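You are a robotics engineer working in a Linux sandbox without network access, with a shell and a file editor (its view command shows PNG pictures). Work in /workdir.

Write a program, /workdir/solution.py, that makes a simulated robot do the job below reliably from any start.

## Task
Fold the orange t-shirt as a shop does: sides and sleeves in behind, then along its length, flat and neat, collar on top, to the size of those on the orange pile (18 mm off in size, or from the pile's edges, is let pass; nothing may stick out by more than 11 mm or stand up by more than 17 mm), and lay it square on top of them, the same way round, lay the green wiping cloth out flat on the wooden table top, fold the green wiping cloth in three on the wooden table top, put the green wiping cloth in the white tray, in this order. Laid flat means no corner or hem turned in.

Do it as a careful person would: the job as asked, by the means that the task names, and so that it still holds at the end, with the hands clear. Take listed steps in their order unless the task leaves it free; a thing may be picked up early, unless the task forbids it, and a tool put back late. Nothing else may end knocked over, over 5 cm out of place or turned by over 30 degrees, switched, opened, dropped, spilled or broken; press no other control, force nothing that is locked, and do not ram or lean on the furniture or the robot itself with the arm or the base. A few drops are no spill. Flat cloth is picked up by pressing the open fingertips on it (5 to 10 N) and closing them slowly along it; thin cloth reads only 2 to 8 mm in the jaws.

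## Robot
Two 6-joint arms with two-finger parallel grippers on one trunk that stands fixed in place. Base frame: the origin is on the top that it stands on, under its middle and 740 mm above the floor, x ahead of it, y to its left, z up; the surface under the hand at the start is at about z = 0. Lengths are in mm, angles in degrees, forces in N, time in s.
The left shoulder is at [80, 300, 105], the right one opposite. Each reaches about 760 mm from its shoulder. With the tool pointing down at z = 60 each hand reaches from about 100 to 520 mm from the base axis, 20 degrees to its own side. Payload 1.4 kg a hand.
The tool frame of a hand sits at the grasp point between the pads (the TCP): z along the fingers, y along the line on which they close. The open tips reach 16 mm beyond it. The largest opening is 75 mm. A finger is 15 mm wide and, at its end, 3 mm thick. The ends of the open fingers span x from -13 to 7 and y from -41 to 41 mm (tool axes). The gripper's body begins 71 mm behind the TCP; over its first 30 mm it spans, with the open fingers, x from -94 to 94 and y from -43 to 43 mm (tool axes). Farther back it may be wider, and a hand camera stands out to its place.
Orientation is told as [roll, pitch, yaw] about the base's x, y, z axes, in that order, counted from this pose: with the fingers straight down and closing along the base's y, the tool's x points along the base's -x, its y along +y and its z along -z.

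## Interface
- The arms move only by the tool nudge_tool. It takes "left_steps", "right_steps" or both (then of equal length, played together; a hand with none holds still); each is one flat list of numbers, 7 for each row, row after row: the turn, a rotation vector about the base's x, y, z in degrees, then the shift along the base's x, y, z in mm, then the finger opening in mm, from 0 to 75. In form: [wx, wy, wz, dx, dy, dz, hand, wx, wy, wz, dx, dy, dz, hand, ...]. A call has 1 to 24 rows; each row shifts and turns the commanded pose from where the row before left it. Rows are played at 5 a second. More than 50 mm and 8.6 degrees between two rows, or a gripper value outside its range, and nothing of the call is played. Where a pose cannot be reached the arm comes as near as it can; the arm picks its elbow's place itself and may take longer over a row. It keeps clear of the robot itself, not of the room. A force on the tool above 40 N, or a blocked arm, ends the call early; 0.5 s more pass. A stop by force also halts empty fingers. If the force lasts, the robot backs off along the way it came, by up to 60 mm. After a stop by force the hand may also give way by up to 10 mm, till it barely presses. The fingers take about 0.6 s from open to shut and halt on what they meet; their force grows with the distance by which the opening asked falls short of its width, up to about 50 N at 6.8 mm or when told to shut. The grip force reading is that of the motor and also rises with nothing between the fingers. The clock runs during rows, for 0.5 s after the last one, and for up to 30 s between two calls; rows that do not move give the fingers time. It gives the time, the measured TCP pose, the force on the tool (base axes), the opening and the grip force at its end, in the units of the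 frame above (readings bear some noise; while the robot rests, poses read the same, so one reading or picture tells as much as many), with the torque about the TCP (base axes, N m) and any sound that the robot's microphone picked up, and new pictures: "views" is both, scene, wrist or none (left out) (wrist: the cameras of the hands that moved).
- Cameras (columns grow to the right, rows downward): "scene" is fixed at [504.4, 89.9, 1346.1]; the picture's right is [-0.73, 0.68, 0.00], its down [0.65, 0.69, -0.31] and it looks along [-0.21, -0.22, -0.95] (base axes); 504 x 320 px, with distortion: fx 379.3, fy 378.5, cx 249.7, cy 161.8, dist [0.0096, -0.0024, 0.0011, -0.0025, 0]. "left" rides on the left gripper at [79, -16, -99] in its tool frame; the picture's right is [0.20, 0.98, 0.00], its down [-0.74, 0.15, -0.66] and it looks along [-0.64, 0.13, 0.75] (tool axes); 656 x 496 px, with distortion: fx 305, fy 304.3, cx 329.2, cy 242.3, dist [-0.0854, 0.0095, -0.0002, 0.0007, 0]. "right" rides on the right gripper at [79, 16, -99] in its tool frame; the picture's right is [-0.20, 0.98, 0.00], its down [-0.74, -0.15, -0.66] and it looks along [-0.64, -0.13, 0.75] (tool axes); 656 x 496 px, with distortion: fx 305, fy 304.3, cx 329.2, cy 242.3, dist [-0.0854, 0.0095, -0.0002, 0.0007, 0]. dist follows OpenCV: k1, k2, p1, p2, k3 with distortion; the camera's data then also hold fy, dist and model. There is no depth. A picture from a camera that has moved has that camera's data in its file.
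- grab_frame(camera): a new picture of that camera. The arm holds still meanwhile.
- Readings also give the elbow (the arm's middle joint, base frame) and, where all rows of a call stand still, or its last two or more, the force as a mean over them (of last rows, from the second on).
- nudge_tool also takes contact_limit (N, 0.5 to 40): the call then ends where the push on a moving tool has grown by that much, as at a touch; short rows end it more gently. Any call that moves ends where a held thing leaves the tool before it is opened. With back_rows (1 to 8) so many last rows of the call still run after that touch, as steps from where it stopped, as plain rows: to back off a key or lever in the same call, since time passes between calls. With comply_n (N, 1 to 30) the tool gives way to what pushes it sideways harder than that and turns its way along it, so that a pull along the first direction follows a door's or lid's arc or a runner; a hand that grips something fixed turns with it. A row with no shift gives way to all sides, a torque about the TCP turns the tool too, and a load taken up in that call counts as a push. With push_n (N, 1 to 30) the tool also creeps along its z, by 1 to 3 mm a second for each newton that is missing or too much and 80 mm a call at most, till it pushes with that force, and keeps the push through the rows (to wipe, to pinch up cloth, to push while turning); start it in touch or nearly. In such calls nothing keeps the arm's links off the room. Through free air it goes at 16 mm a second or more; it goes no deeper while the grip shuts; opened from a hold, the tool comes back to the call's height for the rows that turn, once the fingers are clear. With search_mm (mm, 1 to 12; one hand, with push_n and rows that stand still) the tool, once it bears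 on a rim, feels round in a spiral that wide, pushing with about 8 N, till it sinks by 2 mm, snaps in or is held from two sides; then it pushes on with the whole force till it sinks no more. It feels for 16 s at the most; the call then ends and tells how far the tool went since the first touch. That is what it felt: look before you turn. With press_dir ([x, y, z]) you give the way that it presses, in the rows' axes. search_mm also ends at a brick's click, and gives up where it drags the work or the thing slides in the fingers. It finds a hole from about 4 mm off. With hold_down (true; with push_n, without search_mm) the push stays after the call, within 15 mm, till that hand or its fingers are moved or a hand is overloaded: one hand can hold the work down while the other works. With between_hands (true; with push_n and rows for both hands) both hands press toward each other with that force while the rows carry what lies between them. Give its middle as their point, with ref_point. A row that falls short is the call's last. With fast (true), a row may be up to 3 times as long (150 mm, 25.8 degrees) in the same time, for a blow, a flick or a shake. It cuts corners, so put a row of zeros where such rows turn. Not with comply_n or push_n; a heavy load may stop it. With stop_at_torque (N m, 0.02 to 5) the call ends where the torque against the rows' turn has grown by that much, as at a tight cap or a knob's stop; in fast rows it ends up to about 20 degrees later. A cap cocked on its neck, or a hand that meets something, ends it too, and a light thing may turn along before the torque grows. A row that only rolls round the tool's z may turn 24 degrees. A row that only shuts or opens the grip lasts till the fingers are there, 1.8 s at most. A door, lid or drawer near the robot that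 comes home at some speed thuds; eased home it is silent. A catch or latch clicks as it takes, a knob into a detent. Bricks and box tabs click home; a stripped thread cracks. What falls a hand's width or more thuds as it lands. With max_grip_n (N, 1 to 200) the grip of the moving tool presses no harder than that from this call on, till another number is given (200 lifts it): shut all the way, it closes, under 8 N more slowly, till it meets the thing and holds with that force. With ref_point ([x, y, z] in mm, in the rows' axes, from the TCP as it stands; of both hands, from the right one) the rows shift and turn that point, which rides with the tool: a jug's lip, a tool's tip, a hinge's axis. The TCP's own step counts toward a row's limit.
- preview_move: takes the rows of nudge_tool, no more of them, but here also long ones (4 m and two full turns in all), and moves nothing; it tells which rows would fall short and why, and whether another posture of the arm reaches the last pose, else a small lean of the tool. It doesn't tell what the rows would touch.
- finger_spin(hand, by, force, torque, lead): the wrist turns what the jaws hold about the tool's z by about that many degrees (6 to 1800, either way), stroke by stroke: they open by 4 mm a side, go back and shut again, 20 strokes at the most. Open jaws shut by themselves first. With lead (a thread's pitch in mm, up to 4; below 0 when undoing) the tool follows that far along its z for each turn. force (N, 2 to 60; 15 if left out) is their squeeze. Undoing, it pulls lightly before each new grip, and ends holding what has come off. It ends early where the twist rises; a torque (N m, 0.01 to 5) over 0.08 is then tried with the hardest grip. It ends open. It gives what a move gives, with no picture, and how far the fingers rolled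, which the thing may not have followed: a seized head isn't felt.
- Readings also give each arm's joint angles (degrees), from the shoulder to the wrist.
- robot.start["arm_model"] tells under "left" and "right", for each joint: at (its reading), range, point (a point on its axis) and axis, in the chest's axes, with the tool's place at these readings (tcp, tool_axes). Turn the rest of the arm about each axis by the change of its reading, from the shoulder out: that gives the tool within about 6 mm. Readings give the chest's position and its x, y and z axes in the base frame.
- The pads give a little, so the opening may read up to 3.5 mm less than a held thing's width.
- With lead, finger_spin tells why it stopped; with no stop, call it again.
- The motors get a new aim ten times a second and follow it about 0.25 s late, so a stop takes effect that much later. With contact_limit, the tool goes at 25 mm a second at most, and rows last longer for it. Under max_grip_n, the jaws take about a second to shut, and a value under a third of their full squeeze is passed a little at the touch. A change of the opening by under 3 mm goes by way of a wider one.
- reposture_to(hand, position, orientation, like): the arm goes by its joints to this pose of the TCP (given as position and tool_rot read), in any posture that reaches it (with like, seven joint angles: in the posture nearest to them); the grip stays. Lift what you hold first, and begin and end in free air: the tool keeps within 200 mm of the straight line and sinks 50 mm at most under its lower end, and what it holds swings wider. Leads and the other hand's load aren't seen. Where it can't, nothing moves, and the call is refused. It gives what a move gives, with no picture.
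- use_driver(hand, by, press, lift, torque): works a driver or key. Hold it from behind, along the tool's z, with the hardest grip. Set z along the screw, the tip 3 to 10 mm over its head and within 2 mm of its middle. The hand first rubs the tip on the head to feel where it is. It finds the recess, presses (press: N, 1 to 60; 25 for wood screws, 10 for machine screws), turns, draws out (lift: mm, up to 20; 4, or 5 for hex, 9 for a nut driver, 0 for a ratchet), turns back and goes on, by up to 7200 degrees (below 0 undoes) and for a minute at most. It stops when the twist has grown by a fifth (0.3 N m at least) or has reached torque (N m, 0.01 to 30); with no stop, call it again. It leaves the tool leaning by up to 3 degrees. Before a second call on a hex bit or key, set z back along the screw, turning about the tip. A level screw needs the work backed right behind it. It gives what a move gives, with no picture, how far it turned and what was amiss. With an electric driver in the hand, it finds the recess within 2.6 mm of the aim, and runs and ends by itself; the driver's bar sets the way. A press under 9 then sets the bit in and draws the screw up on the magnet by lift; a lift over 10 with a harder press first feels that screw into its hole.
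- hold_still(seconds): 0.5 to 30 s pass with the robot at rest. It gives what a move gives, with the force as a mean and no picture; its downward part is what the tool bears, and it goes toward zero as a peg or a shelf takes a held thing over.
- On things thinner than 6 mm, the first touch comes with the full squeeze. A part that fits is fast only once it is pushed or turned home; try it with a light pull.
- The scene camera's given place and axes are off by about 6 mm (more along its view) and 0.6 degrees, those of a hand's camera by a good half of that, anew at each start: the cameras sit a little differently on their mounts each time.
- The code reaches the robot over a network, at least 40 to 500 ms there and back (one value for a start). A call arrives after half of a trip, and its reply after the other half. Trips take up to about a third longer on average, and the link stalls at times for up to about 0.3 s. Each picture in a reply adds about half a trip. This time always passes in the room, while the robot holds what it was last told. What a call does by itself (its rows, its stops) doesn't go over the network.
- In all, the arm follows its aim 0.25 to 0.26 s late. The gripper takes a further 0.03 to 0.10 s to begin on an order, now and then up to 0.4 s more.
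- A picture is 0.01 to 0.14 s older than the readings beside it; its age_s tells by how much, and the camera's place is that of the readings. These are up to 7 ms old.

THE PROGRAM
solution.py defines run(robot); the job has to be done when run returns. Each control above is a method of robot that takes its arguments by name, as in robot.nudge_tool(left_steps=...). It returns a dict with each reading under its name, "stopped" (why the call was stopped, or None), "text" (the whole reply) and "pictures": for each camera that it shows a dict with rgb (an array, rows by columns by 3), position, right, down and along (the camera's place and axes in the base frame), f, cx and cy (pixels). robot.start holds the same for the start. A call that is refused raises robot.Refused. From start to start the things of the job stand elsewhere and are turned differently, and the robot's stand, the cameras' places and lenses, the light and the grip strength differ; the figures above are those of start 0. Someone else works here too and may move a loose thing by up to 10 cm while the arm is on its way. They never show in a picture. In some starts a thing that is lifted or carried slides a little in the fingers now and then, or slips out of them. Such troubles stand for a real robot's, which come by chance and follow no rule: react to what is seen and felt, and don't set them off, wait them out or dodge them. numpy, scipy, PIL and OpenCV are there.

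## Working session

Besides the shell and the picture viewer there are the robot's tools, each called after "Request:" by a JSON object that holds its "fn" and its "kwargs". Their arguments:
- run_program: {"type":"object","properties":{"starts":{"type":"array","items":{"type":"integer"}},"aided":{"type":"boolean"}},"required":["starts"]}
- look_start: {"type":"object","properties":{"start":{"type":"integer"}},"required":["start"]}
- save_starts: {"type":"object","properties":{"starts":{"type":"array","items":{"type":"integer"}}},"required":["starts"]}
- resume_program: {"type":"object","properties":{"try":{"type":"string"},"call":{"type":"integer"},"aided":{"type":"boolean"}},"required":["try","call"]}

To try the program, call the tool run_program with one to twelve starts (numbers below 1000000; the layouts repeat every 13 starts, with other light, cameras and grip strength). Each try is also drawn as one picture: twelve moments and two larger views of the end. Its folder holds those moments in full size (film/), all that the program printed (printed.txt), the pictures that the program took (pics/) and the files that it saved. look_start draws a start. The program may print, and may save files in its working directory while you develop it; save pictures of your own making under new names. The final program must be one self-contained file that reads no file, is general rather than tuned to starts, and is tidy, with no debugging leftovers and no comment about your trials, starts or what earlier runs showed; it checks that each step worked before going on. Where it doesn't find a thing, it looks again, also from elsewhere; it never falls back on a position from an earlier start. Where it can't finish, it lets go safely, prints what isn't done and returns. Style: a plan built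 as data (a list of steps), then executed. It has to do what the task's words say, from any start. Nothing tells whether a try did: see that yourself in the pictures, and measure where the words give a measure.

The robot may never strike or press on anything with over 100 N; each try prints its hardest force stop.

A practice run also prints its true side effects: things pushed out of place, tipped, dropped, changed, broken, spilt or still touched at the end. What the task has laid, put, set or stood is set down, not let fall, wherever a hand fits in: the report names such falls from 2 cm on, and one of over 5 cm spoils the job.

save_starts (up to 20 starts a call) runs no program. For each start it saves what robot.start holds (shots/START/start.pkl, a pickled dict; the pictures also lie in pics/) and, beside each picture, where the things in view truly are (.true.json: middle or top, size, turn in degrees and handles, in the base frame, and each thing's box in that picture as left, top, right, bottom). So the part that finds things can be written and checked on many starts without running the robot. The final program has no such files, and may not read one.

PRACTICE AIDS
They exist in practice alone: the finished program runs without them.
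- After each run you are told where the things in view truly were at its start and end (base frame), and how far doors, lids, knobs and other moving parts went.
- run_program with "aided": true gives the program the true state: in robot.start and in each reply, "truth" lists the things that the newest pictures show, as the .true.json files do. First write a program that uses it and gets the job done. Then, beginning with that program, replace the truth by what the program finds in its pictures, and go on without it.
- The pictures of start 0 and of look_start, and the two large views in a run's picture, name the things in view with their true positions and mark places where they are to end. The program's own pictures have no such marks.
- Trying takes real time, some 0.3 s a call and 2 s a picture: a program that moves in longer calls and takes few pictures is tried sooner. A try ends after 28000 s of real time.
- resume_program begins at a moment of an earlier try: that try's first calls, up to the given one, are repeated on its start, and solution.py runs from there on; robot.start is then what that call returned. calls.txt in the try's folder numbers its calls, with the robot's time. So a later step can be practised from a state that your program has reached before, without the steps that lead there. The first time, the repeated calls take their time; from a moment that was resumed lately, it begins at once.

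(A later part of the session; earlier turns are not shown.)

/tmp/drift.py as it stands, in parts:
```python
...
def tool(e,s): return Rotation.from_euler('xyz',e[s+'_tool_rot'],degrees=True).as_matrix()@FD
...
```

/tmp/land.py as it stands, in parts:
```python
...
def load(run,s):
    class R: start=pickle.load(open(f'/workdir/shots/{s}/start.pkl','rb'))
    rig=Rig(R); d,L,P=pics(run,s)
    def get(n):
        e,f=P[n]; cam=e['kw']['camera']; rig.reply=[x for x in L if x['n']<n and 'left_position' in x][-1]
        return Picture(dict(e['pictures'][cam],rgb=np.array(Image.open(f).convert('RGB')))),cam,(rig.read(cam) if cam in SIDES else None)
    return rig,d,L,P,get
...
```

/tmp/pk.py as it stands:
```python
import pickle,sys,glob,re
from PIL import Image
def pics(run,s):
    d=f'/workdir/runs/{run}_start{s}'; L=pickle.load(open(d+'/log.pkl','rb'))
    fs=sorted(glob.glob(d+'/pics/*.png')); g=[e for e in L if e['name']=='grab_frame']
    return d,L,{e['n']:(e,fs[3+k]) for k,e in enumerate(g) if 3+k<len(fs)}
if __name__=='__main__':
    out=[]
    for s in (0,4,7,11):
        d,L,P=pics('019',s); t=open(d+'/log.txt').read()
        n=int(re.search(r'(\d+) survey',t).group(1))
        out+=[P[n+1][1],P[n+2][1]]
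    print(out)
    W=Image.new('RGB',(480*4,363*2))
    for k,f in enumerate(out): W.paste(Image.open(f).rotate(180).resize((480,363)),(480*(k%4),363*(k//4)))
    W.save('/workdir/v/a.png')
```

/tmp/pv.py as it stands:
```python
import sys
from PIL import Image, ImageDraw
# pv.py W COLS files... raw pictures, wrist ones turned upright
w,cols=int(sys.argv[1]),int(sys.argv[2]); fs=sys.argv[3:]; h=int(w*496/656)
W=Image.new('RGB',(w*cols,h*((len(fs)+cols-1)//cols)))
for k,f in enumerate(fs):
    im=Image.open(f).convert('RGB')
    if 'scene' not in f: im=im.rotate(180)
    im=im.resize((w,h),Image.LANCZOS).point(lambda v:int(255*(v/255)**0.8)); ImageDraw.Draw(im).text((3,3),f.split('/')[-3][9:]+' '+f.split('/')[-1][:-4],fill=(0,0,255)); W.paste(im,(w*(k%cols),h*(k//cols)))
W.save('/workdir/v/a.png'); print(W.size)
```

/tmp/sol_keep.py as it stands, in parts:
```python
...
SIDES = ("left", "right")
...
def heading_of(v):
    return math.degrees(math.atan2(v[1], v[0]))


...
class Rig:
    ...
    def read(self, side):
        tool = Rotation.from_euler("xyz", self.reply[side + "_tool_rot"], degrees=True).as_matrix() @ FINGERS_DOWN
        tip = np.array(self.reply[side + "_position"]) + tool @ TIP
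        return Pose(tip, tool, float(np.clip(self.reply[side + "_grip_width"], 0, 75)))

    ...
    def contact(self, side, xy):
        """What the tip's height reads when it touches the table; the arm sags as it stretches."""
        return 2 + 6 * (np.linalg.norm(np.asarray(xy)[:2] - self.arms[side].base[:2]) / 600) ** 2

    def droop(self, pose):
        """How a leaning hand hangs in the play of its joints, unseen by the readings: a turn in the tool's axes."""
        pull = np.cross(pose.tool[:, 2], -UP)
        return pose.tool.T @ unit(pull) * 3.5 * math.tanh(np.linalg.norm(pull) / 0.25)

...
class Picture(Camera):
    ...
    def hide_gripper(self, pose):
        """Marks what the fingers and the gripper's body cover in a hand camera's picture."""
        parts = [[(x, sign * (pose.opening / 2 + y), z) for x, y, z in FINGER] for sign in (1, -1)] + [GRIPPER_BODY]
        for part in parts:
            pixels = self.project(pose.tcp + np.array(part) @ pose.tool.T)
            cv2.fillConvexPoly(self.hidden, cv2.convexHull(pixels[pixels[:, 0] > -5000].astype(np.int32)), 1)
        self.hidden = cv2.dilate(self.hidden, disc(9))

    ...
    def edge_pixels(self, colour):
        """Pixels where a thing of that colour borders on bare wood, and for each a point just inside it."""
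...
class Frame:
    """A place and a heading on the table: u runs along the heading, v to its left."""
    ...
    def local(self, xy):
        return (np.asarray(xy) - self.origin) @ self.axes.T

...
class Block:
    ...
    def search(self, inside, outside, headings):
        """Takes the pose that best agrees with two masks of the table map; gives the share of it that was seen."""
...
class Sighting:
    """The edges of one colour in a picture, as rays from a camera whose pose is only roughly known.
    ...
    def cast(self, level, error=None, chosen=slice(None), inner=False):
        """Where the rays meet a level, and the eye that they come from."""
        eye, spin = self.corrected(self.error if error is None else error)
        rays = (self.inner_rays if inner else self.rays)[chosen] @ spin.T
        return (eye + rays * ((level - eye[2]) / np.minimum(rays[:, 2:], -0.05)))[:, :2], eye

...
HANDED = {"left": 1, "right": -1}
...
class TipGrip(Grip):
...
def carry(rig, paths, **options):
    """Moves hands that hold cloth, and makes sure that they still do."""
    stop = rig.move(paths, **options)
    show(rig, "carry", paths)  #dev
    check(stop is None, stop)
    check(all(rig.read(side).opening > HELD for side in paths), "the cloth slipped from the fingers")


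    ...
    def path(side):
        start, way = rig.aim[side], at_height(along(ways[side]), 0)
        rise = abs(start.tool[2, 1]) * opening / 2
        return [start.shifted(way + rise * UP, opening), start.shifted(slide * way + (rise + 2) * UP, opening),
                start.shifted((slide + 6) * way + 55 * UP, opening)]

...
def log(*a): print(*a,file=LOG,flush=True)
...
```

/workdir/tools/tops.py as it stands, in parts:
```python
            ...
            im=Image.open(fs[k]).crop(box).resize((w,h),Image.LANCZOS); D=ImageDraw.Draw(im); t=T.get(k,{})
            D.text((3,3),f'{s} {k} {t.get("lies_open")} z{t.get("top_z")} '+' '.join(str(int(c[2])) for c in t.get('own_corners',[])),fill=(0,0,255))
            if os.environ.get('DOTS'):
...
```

View /workdir/v/a.png

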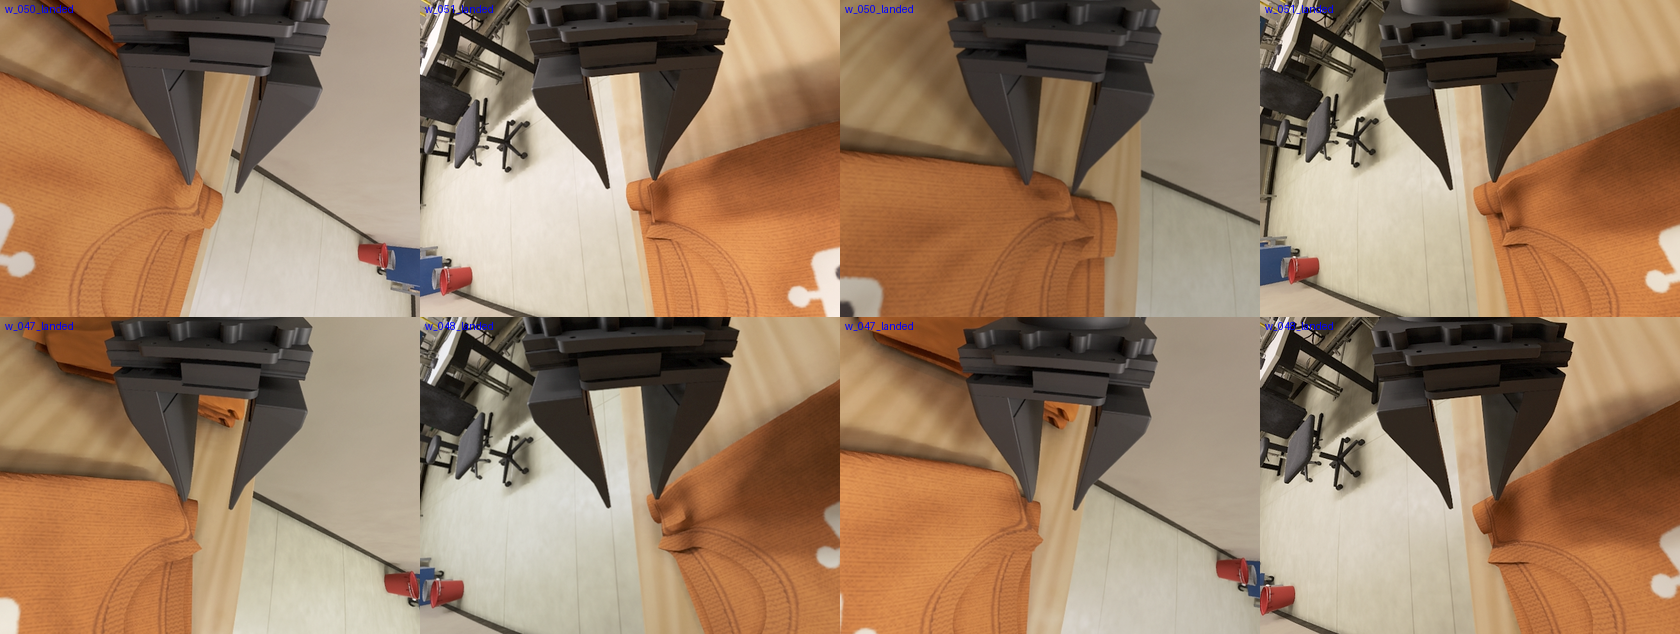

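```bash
cd /workdir; cat /tmp/land.py; ls runs/022_start2/pics | grep png | sed -n 10,30p | tr '\n' ' '; grep -h "^hem " runs/0{1[5-9],2[0-3]}_start*/log.txt | cut -c1-80 | head -60
```

```text
import sys; sys.path.insert(0,'/tmp')
import pickle,numpy as np,cv2,re
from PIL import Image
from pk import pics
for f in 'a_kin b_cam c_rig d_see e_hand'.split(): exec(open(f'/workdir/src/{f}.py').read())
np.set_printoptions(precision=1,suppress=True,linewidth=200)
def load(run,s):
    class R: start=pickle.load(open(f'/workdir/shots/{s}/start.pkl','rb'))
    rig=Rig(R); d,L,P=pics(run,s)
    def get(n):
        e,f=P[n]; cam=e['kw']['camera']; rig.reply=[x for x in L if x['n']<n and 'left_position' in x][-1]
        return Picture(dict(e['pictures'][cam],rgb=np.array(Image.open(f).convert('RGB')))),cam,(rig.read(cam) if cam in SIDES else None)
    return rig,d,L,P,get
if __name__=='__main__':
    ok=0
    for n in range(0):
        class R: start=pickle.load(open(f'/workdir/shots/{n}/start.pkl','rb'))
        rig=Rig(R); r=[Picture(R.start['pictures'][s]).mount_error(rig.read(s)) for s in SIDES]
        print(n,*[None if v is None else v for v in r],end=' | ')
    for s in (3,6,2):
        rig,d,L,P,get=load('020',s); M={'left':[],'right':[]}; N={'left':0,'right':0}
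        for n in P:
            if P[n][0]['kw']['camera'] in SIDES and get(n)[2].opening>20:
                p,cam,h=get(n); m=p.mount_error(h); N[cam]+=1
                if m is not None: M[cam].append(m)
        print(); print(s,{c:(len(M[c]),N[c],np.median(M[c],0),np.std(M[c],0)) for c in SIDES})
030_scene.png 032_scene.png 038_scene.png 043_scene.png 045_left.png 046_right.png 054_left.png 055_right.png 059_left.png 060_right.png 065_scene.png 072_scene.png 076_left.png 077_right.png 080_left.png 081_right.png 085_left.png 086_right.png 088_left.png 089_right.png 093_scene.png hem {'left': 11.746163522721417, 'right': -2.6900433222394327}
hem {'left': -7.472087802071542, 'right': -2.5747825297027305}
hem {'left': None, 'right': -25.186707735607456}
hem {'left': -9.169806954907756, 'right': -10.185752039405486}
hem {'left': 3.001890044926654, 'right': 2.0534334275791934}
hem {'left': -1.54417112456008, 'right': -12.934336204781829}
hem {'left': None, 'right': -20.014566000048347}
hem {'left': 11.622185237876579, 'right': -13.086052626917962}
hem {'left': -14.062910977589155, 'right': -7.822859028610679}
hem {'left': 2.896727703481247, 'right': 3.5911612634606627}
hem {'left': -1.6705458579536412, 'right': -19.23509270043533}
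hem {'left': -14.060463774378718, 'right': -16.264158135741468}
hem {'left': 20.034371432344642, 'right': -12.973599199475927}
hem {'left': -2.5510545629164767, 'right': -4.959457738156573}
hem {'left': -23.35624587350793, 'right': -16.532708464974462}
hem {'left': -6.982468708560418, 'right': -21.525158602545673}
hem {'left': 15.023153365633107, 'right': -16.75863108307084}
hem {'left': 13.2108977714054, 'right': -27.15232082360768}
hem {'left': None, 'right': -22.419847378675456}
hem {'left': 21.650079124466004, 'right': -11.02209712275743}
hem {'left': -13.943031364822275, 'right': -9.16896895659221}
hem {'left': 5.124206079078135, 'right': 2.758263021281323}
hem {'left': None, 'right': -20.735420748355295}
hem {'left': 16.45984553078989, 'right': -13.469260322514344}
hem {'left': -1.8950024978142324, 'right': -4.12807377238633}
hem {'left': -8.118270050642167, 'right': -22.73805494625094}
hem {'left': None, 'right': -19.182520885130884}
hem {'left': -16.329607385791178, 'right': -19.806051829907744}
hem {'left': -1.0106044606245064, 'right': -29.307340014801724}
hem {'left': 18.546736288126795, 'right': -11.290333696143705}
hem {'left': -4.367653011361256, 'right': -6.870077750557357}
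hem {'left': 26.828035989044565, 'right': -12.3387219327345}
hem {'left': -19.083446824824563, 'right': -16.2813601751306}
hem {'left': 5.613978593059471, 'right': -1.981592762422963}
hem {'left': None, 'right': -12.120878190813755}
hem {'left': 9.8582084045604, 'right': -6.862813585158904}
hem {'left': -6.014063426695884, 'right': -5.805163336223785}
hem {'left': -8.788576432091759, 'right': -15.120673568722367}
```

```bash
cd /workdir; cat > /tmp/an/hem.py <<'E'
import sys; sys.path.insert(0,'/tmp')
from land import *
import glob,ast
fs=[]
for f in sorted(glob.glob('/workdir/runs/02[0-3]_start*/log.txt')+glob.glob('/workdir/runs/01[89]_start*/log.txt')):
    T=open(f).read()
    m=re.search(r"\n *(\d+) carry[^\n]*\nhem (\{[^\n]*)",T)
    if not m: continue
    run,s=re.search(r'(\d+)_start(\d+)',f).groups()
    if not __import__('os').path.exists(f'/workdir/shots/{s}/start.pkl'): continue
    rig,d,L,P,get=load(run,int(s)); n=int(m.group(1)); hem=ast.literal_eval(m.group(2))
    head=float(re.findall(r"strip \[[^\]]*\] ([-\d.]+)",T[:m.start()])[-1])
    out=[]
    for k,side in ((1,'left'),(2,'right')):
        p,cam,h=get(n+k); assert cam==side
        p.hide_gripper(h)
        S=Sighting(p,'orange',h,(0,0),5,0.6*rig.contact(side,h.tip),rig.droop(h))
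        loc=Frame(h.tip[:2],head).local(S.cast(7)[0])*[1,HANDED[side]]
        near=loc[(loc[:,0]>0)&(loc[:,0]<140)&(loc[:,1]>-70)&(loc[:,1]<8)]
        out.append((side[0],len(near),np.percentile(near[:,0],[10,50,90]).round() if len(near) else None,None if hem[side] is None else round(hem[side])))
        if side=='left' and hem[side] is None: fs.append(P[n+k][1])
    print(run,s,head,*out)
print(' '.join(fs))
E
python /tmp/an/hem.py > /tmp/an/hem.txt; head -n -1 /tmp/an/hem.txt; python /tmp/pv.py 420 4 $(tail -1 /tmp/an/hem.txt)
```

```text
018 1 20.0 ('l', 95, array([112., 113., 129.]), 12) ('r', 109, array([86., 87., 96.]), -3)
018 10 21.9 ('l', 98, array([78., 81., 98.]), -7) ('r', 104, array([ 84.,  85., 104.]), -3)
018 2 17.8 ('l', 0, None, None) ('r', 112, array([68., 69., 73.]), -25)
018 3 11.8 ('l', 103, array([ 88.,  90., 103.]), -9) ('r', 111, array([83., 84., 95.]), -10)
018 5 20.2 ('l', 100, array([104., 105., 116.]), 3) ('r', 114, array([83., 85., 86.]), 2)
018 7 21.3 ('l', 100, array([108., 109., 121.]), -2) ('r', 160, array([41., 76., 82.]), -13)
019 0 11.3 ('l', 0, None, None) ('r', 107, array([ 89.,  89., 102.]), -20)
019 1 18.7 ('l', 65, array([131., 135., 138.]), 12) ('r', 107, array([ 96.,  99., 101.]), -13)
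019 10 20.1 ('l', 103, array([105., 107., 124.]), -14) ('r', 109, array([104., 104., 118.]), -8)
019 11 17.7 ('l', 69, array([128., 128., 135.]), 3) ('r', 105, array([111., 113., 128.]), 4)
019 2 17.3 ('l', 0, None, -2) ('r', 111, array([78., 79., 91.]), -19)
019 3 11.8 ('l', 102, array([ 98., 100., 113.]), -14) ('r', 112, array([ 92.,  92., 104.]), -16)
019 4 16.5 ('l', 0, None, 20) ('r', 111, array([ 98.,  98., 110.]), -13)
019 5 21.3 ('l', 100, array([121., 123., 133.]), -3) ('r', 108, array([101., 103., 116.]), -5)
019 6 19.0 ('l', 103, array([ 90.,  92., 104.]), -23) ('r', 110, array([ 95.,  95., 109.]), -17)
019 7 20.8 ('l', 100, array([107., 108., 122.]), -7) ('r', 110, array([86., 89., 98.]), -22)
019 8 12.7 ('l', 61, array([130., 130., 134.]), 15) ('r', 105, array([90., 92., 97.]), -17)
019 9 15.5 ('l', 68, array([131., 132., 135.]), 13) ('r', 116, array([83., 85., 99.]), -27)
020 0 12.4 ('l', 0, None, None) ('r', 109, array([ 91.,  91., 104.]), -22)
020 1 19.2 ('l', 0, None, 22) ('r', 106, array([101., 102., 109.]), -11)
020 10 20.1 ('l', 105, array([105., 108., 125.]), -14) ('r', 117, array([101., 101., 112.]), -9)
020 12 14.2 ('l', 84, array([128., 129., 131.]), 5) ('r', 107, array([107., 108., 109.]), 3)
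020 2 16.7 ('l', 0, None, None) ('r', 111, array([77., 77., 89.]), -21)
020 4 15.4 ('l', 43, array([139., 140., 140.]), 16) ('r', 111, array([ 95.,  96., 107.]), -13)
020 5 20.5 ('l', 98, array([113., 114., 126.]), -2) ('r', 112, array([102., 104., 113.]), -4)
020 7 20.8 ('l', 97, array([107., 108., 118.]), -8) ('r', 109, array([83., 86., 96.]), -23)
021 0 13.1 ('l', 0, None, None) ('r', 107, array([ 91.,  91., 103.]), -19)
021 10 21.0 ('l', 105, array([ 96.,  99., 115.]), -16) ('r', 106, array([ 99.,  99., 112.]), -20)
021 2 18.1 ('l', 0, None, -1) ('r', 109, array([79., 80., 81.]), -29)
021 4 16.3 ('l', 42, array([131., 139., 140.]), 19) ('r', 108, array([ 95.,  96., 108.]), -11)
021 5 19.6 ('l', 97, array([109., 110., 122.]), -4) ('r', 108, array([ 96.,  98., 109.]), -7)
022 0 13.3 ('l', 112, array([109., 111., 135.]), 27) ('r', 125, array([59., 59., 70.]), -12)
022 10 20.6 ('l', 149, array([62., 66., 79.]), -19) ('r', 127, array([62., 62., 72.]), -16)
022 12 15.1 ('l', 119, array([ 91.,  93., 105.]), 6) ('r', 125, array([69., 70., 72.]), -2)
022 2 17.9 ('l', 0, None, None) ('r', 127, array([58., 59., 60.]), -12)
022 4 16.0 ('l', 170, array([54., 84., 96.]), 10) ('r', 129, array([63., 64., 74.]), -7)
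022 5 18.8 ('l', 128, array([71., 72., 83.]), -6) ('r', 129, array([60., 61., 68.]), -6)
022 7 20.5 ('l', 122, array([67., 68., 74.]), -9) ('r', 136, array([50., 53., 63.]), -15)
(1680, 634)
```

View /workdir/v/a.png

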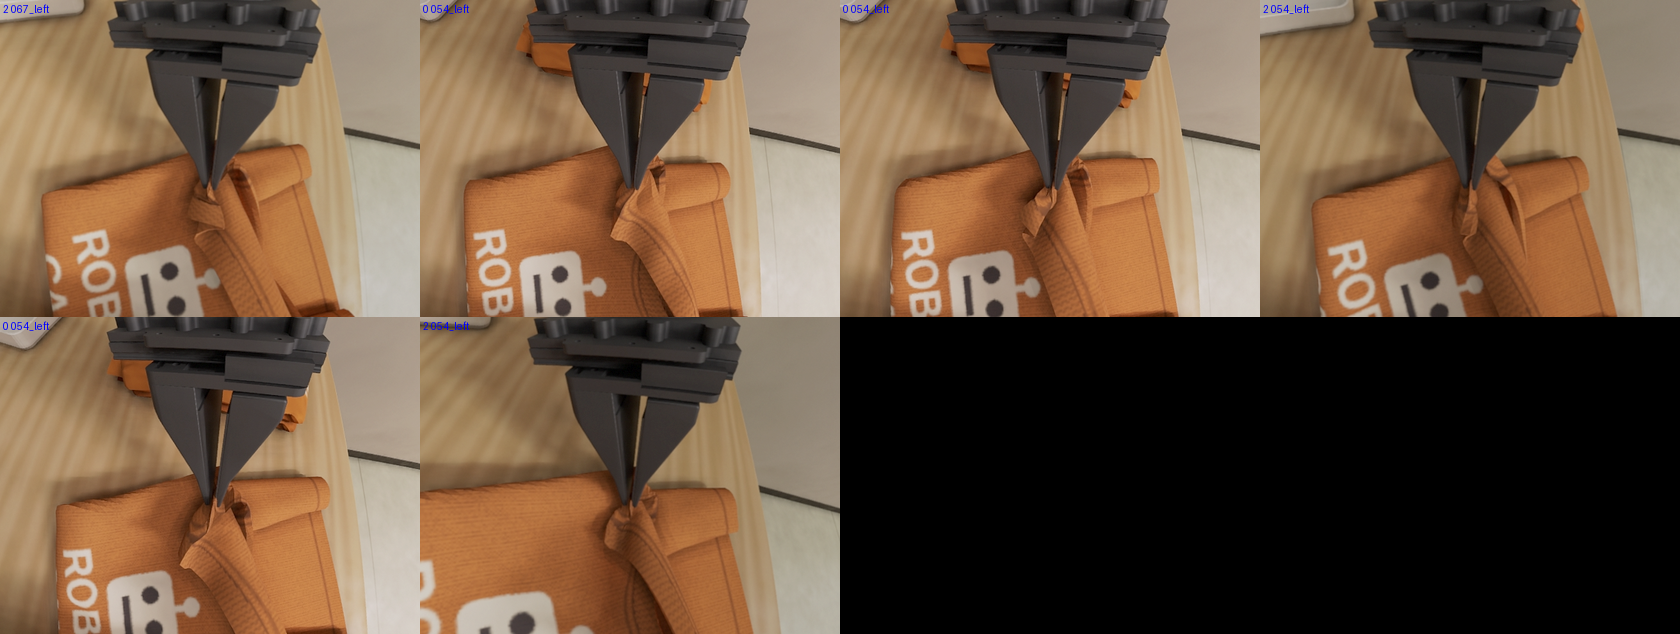

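```bash
cd /workdir; cat > /tmp/an/hem2.py <<'E'
import sys; sys.path.insert(0,'/tmp')
from land import *
ims=[]
for run,s,head in (('022',2,17.9),('021',0,13.1),('022',0,13.3)):
    T=open(f'/workdir/runs/{run}_start{s}/log.txt').read(); n=int(re.search(r"\n *(\d+) carry[^\n]*\nhem (\{[^\n]*)",T).group(1))
    rig,d,L,P,get=load(run,s); p,cam,h=get(n+1); p.hide_gripper(h); side='left'
    S=Sighting(p,'orange',h,(0,0),5,0.6*rig.contact(side,h.tip),rig.droop(h))
    loc=Frame(h.tip[:2],head).local(S.cast(7)[0]); px=p.edge_pixels('orange')[0]
    im=p.rgb.copy(); im[p.wood]=(im[p.wood]*0.6+[0,0,100]).astype(np.uint8)
    for (c,r),l in zip(px.astype(int),loc): im[r,c]=(0,255,0) if -70<l[1]<8 else (255,0,255)
    print(run,s,h.tip,h.tool[:,2],[(v,np.round(loc[(np.abs(loc[:,1]-v)<4)&(loc[:,0]>0),0].max(initial=0))) for v in range(-100,60,15)])
    ims.append(cv2.rotate(im,cv2.ROTATE_180))
Image.fromarray(np.hstack(ims)).resize((1680,423)).save('/workdir/v/a.png')
E
python /tmp/an/hem2.py
```

```text
022 2 [576.7 -91.9  63.2] [ 0.4 -0.3 -0.8] [(-100, np.float64(144.0)), (-85, np.float64(145.0)), (-70, np.float64(145.0)), (-55, np.float64(146.0)), (-40, np.float64(168.0)), (-25, np.float64(173.0)), (-10, np.float64(178.0)), (5, np.float64(176.0)), (20, np.float64(105.0)), (35, np.float64(0.0)), (50, np.float64(0.0))]
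021 0 [553.1 -85.4  89. ] [ 0.3 -0.4 -0.9] [(-100, np.float64(170.0)), (-85, np.float64(170.0)), (-70, np.float64(170.0)), (-55, np.float64(170.0)), (-40, np.float64(170.0)), (-25, np.float64(173.0)), (-10, np.float64(189.0)), (5, np.float64(194.0)), (20, np.float64(193.0)), (35, np.float64(0.0)), (50, np.float64(0.0))]
022 0 [598.1 -68.8  59.8] [ 0.5 -0.3 -0.8] [(-100, np.float64(109.0)), (-85, np.float64(109.0)), (-70, np.float64(110.0)), (-55, np.float64(110.0)), (-40, np.float64(110.0)), (-25, np.float64(122.0)), (-10, np.float64(133.0)), (5, np.float64(136.0)), (20, np.float64(132.0)), (35, np.float64(0.0)), (50, np.float64(0.0))]
```

View /workdir/v/a.png

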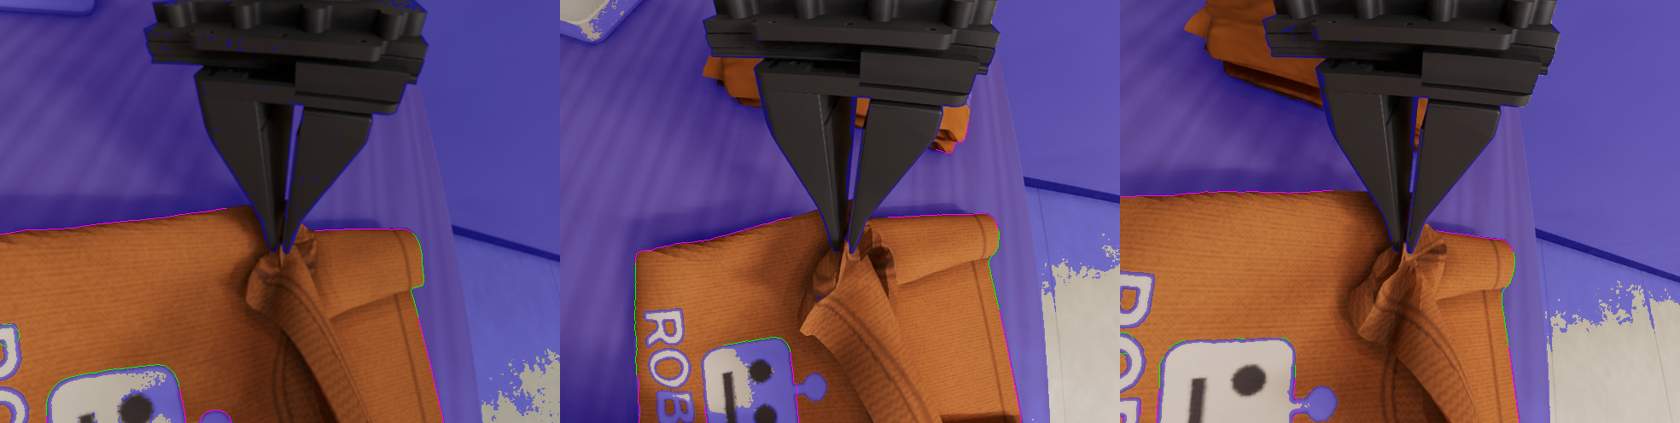

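```bash
cd /workdir; cat > /tmp/an/hem3.py <<'E'
import sys; sys.path.insert(0,'/tmp')
from land import *
import glob,ast,os
for f in sorted(glob.glob('/workdir/runs/02[0-3]_start*/log.txt')):
    T=open(f).read()
    m=re.search(r"\n *(\d+) carry[^\n]*\nhem (\{[^\n]*)",T)
    if not m: continue
    run,s=re.search(r'(\d+)_start(\d+)',f).groups()
    rig,d,L,P,get=load(run,int(s)); n=int(m.group(1))
    head=float(re.findall(r"strip \[[^\]]*\] ([-\d.]+)",T[:m.start()])[-1])
    tr=lambda l: ast.literal_eval(l[l.index('{'):])
    before=tr(re.findall(r"TRUTH[^\n]*",T[:m.start()])[-1]); after=tr(re.findall(r"TRUTH[^\n]*",T[m.start():])[0])
    A,B=[np.array(c[:2]) for c in before['own_corners'][:2]]; out=[]
    regs={sd:np.array([float(v) for v in re.findall(r"reg %s [^\n]*\[([^\]]*)\] [\d.]+\n"%sd,T[:m.start()])[-1].split()]) for sd in SIDES}
    free=int(re.search(r"\n *(\d+) free",T[m.start():]).group(1)); last=[x for x in L if x['n']==free-1][0]
    for k,side,C in ((1,'left',A),(2,'right',B)):
        p,cam,h=get(n+k); p.hide_gripper(h); F=Frame(h.tip[:2],head); e=[]
        for skew,sag in ((rig.droop(h),0.6*rig.contact(side,h.tip)),(regs[side][3:],0.6*rig.contact(side,h.tip))):
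            loc=F.local(Sighting(p,'orange',h,(0,0),5,sag,skew).cast(7)[0])*[1,HANDED[side]]
            near=loc[(loc[:,0]>30)&(loc[:,1]>-90)&(loc[:,1]<-45)]
            e.append(round(np.median(near[:,0])) if len(near) else None)
        rig.reply=last; end=F.local(rig.read(side).tip[:2])[0]
        out.append(f"{side[0]} seen {e} true-by-reading {F.local(C)[0]:.0f} moved {end:.0f} droop {rig.droop(h)} skew {regs[side][3:]}")
    A,B=[np.array(c[:2]) for c in after['own_corners'][:2]]; H=Frame((A+B)/2,heading_of(A-B)-90)
    print(run,s,*out,'neck',H.local(after['neck'][:2]).round(),sep=' | ')
E
python /tmp/an/hem3.py
```

```text
020 | 0 | l seen [160, 146] true-by-reading 111 moved 57 droop [-2.3 -2.5  0. ] skew [-6.  -0.3  2.1] | r seen [91, 94] true-by-reading 100 moved 48 droop [ 2.5 -2.4  0. ] skew [1.8 0.8 1.3] | neck | [-3. 11.]
020 | 1 | l seen [148, 126] true-by-reading 130 moved 100 droop [-2.1 -2.6 -0. ] skew [-7.7  0.6 -0.2] | r seen [103, 100] true-by-reading 104 moved 58 droop [ 2.6 -2.2  0. ] skew [ 3.8  0.9 -0.2] | neck | [-7. 25.]
020 | 10 | l seen [104, 101] true-by-reading 112 moved 61 droop [-2.  -2.6 -0. ] skew [-3.  -1.4 -2.5] | r seen [101, 104] true-by-reading 94 moved 60 droop [ 2.7 -2.1 -0. ] skew [2.3 0.7 1.8] | neck | [-5.  9.]
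020 | 12 | l seen [130, 121] true-by-reading 119 moved 76 droop [-2.  -2.7 -0. ] skew [-4.1  0.9  4.3] | r seen [109, 109] true-by-reading 89 moved 70 droop [ 2.4 -2.4 -0. ] skew [ 2.6  1.  -1.4] | neck | [22. 11.]
020 | 2 | l seen [174, 159] true-by-reading 116 moved 69 droop [-2.4 -2.4  0. ] skew [-5.9 -1.   0.4] | r seen [76, 83] true-by-reading 91 moved 47 droop [ 2.7 -2.1 -0. ] skew [0.5 0.3 2. ] | neck | [-2. 36.]
020 | 4 | l seen [140, 128] true-by-reading 126 moved 91 droop [-2.2 -2.5  0. ] skew [-4.8  1.7  0.8] | r seen [95, 103] true-by-reading 98 moved 51 droop [ 2.6 -2.2  0. ] skew [0.2 0.9 0.1] | neck | [-4. 24.]
020 | 5 | l seen [114, 109] true-by-reading 111 moved 79 droop [-2.  -2.6  0. ] skew [-3.8 -1.8  3. ] | r seen [102, 108] true-by-reading 99 moved 63 droop [ 2.7 -2.1  0. ] skew [1.5 2.  2. ] | neck | [ 7. 12.]
020 | 7 | l seen [107, 104] true-by-reading 103 moved 73 droop [-2.3 -2.5 -0. ] skew [-3.3 -1.6  3.3] | r seen [87, 83] true-by-reading 94 moved 46 droop [ 2.8 -1.9 -0. ] skew [ 4.1  1.2 -2.6] | neck | [-7. -6.]
021 | 0 | l seen [170, 149] true-by-reading 120 moved 61 droop [-2.2 -2.6 -0. ] skew [-6.9  2.1  1.5] | r seen [91, 93] true-by-reading 99 moved 50 droop [ 2.5 -2.3 -0. ] skew [ 2.  -2.4  0.7] | neck | [-13.   5.]
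021 | 10 | l seen [95, 94] true-by-reading 101 moved 63 droop [-2.  -2.6  0. ] skew [-2.4 -1.5 -2.9] | r seen [99, 104] true-by-reading 90 moved 49 droop [ 2.8 -2.  -0. ] skew [1.5 0.6 1.2] | neck | [0. 4.]
021 | 2 | l seen [252, 230] true-by-reading 118 moved 78 droop [-2.4 -2.4 -0. ] skew [-5.4 -0.8 -0.3] | r seen [79, 81] true-by-reading 100 moved 42 droop [ 2.5 -2.3  0. ] skew [ 2.1 -2.7  1.5] | neck | [-14.  16.]
021 | 4 | l seen [140, 127] true-by-reading 111 moved 98 droop [-2.2 -2.5 -0. ] skew [-5.3  1.   0.9] | r seen [96, 103] true-by-reading 96 moved 55 droop [ 2.7 -2.1  0. ] skew [ 0.3  0.6 -0.2] | neck | [10. 10.]
021 | 5 | l seen [110, 105] true-by-reading 105 moved 74 droop [-2.1 -2.6  0. ] skew [-4.  -2.3  3. ] | r seen [96, 103] true-by-reading 95 moved 62 droop [ 2.8 -2.  -0. ] skew [1.1 1.9 1.9] | neck | [13.  6.]
022 | 0 | l seen [109, 102] true-by-reading 74 moved 59 droop [-3.1 -1.5  0. ] skew [-5.   0.5  2. ] | r seen [60, 62] true-by-reading 60 moved 25 droop [ 2.8 -2.1  0. ] skew [ 2.  -2.3  0.5] | neck | [-16.  12.]
022 | 10 | l seen [62, 65] true-by-reading 70 moved 24 droop [-2.9 -1.4 -0. ] skew [-2.3 -0.2 -2.9] | r seen [62, 67] true-by-reading 54 moved 16 droop [ 3.  -1.7  0. ] skew [1.3 0.5 1.5] | neck | [ 0. 13.]
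022 | 12 | l seen [94, 86] true-by-reading 78 moved 45 droop [-2.9 -1.5 -0. ] skew [-4.7  0.6  4.2] | r seen [70, 71] true-by-reading 55 moved 33 droop [ 2.7 -2.1 -0. ] skew [ 1.9  1.1 -1.6] | neck | [ 6. 10.]
022 | 2 | l seen [145, 135] true-by-reading 82 moved 36 droop [-3.1 -1.5 -0. ] skew [-5.3 -0.8 -0.2] | r seen [60, 62] true-by-reading 59 moved 19 droop [ 2.8 -1.9 -0. ] skew [ 2.1 -2.4  1. ] | neck | [-28.  28.]
022 | 4 | l seen [83, 76] true-by-reading 70 moved 45 droop [-3.1 -1.5  0. ] skew [-5.4  1.1  0.9] | r seen [63, 69] true-by-reading 63 moved 26 droop [ 2.9 -1.9  0. ] skew [0.1 0.8 0.5] | neck | [-6. 22.]
022 | 5 | l seen [72, 69] true-by-reading 62 moved 37 droop [-2.9 -1.5 -0. ] skew [-3.3 -3.   3. ] | r seen [60, 66] true-by-reading 58 moved 26 droop [ 2.9 -1.8 -0. ] skew [1.  2.1 2.5] | neck | [2. 6.]
022 | 7 | l seen [68, 66] true-by-reading 62 moved 36 droop [-3.  -1.5  0. ] skew [-3.3 -1.6  3.2] | r seen [54, 51] true-by-reading 55 moved 17 droop [ 3.  -1.8  0. ] skew [ 3.2 -2.  -3.1] | neck | [-0. -4.]
```

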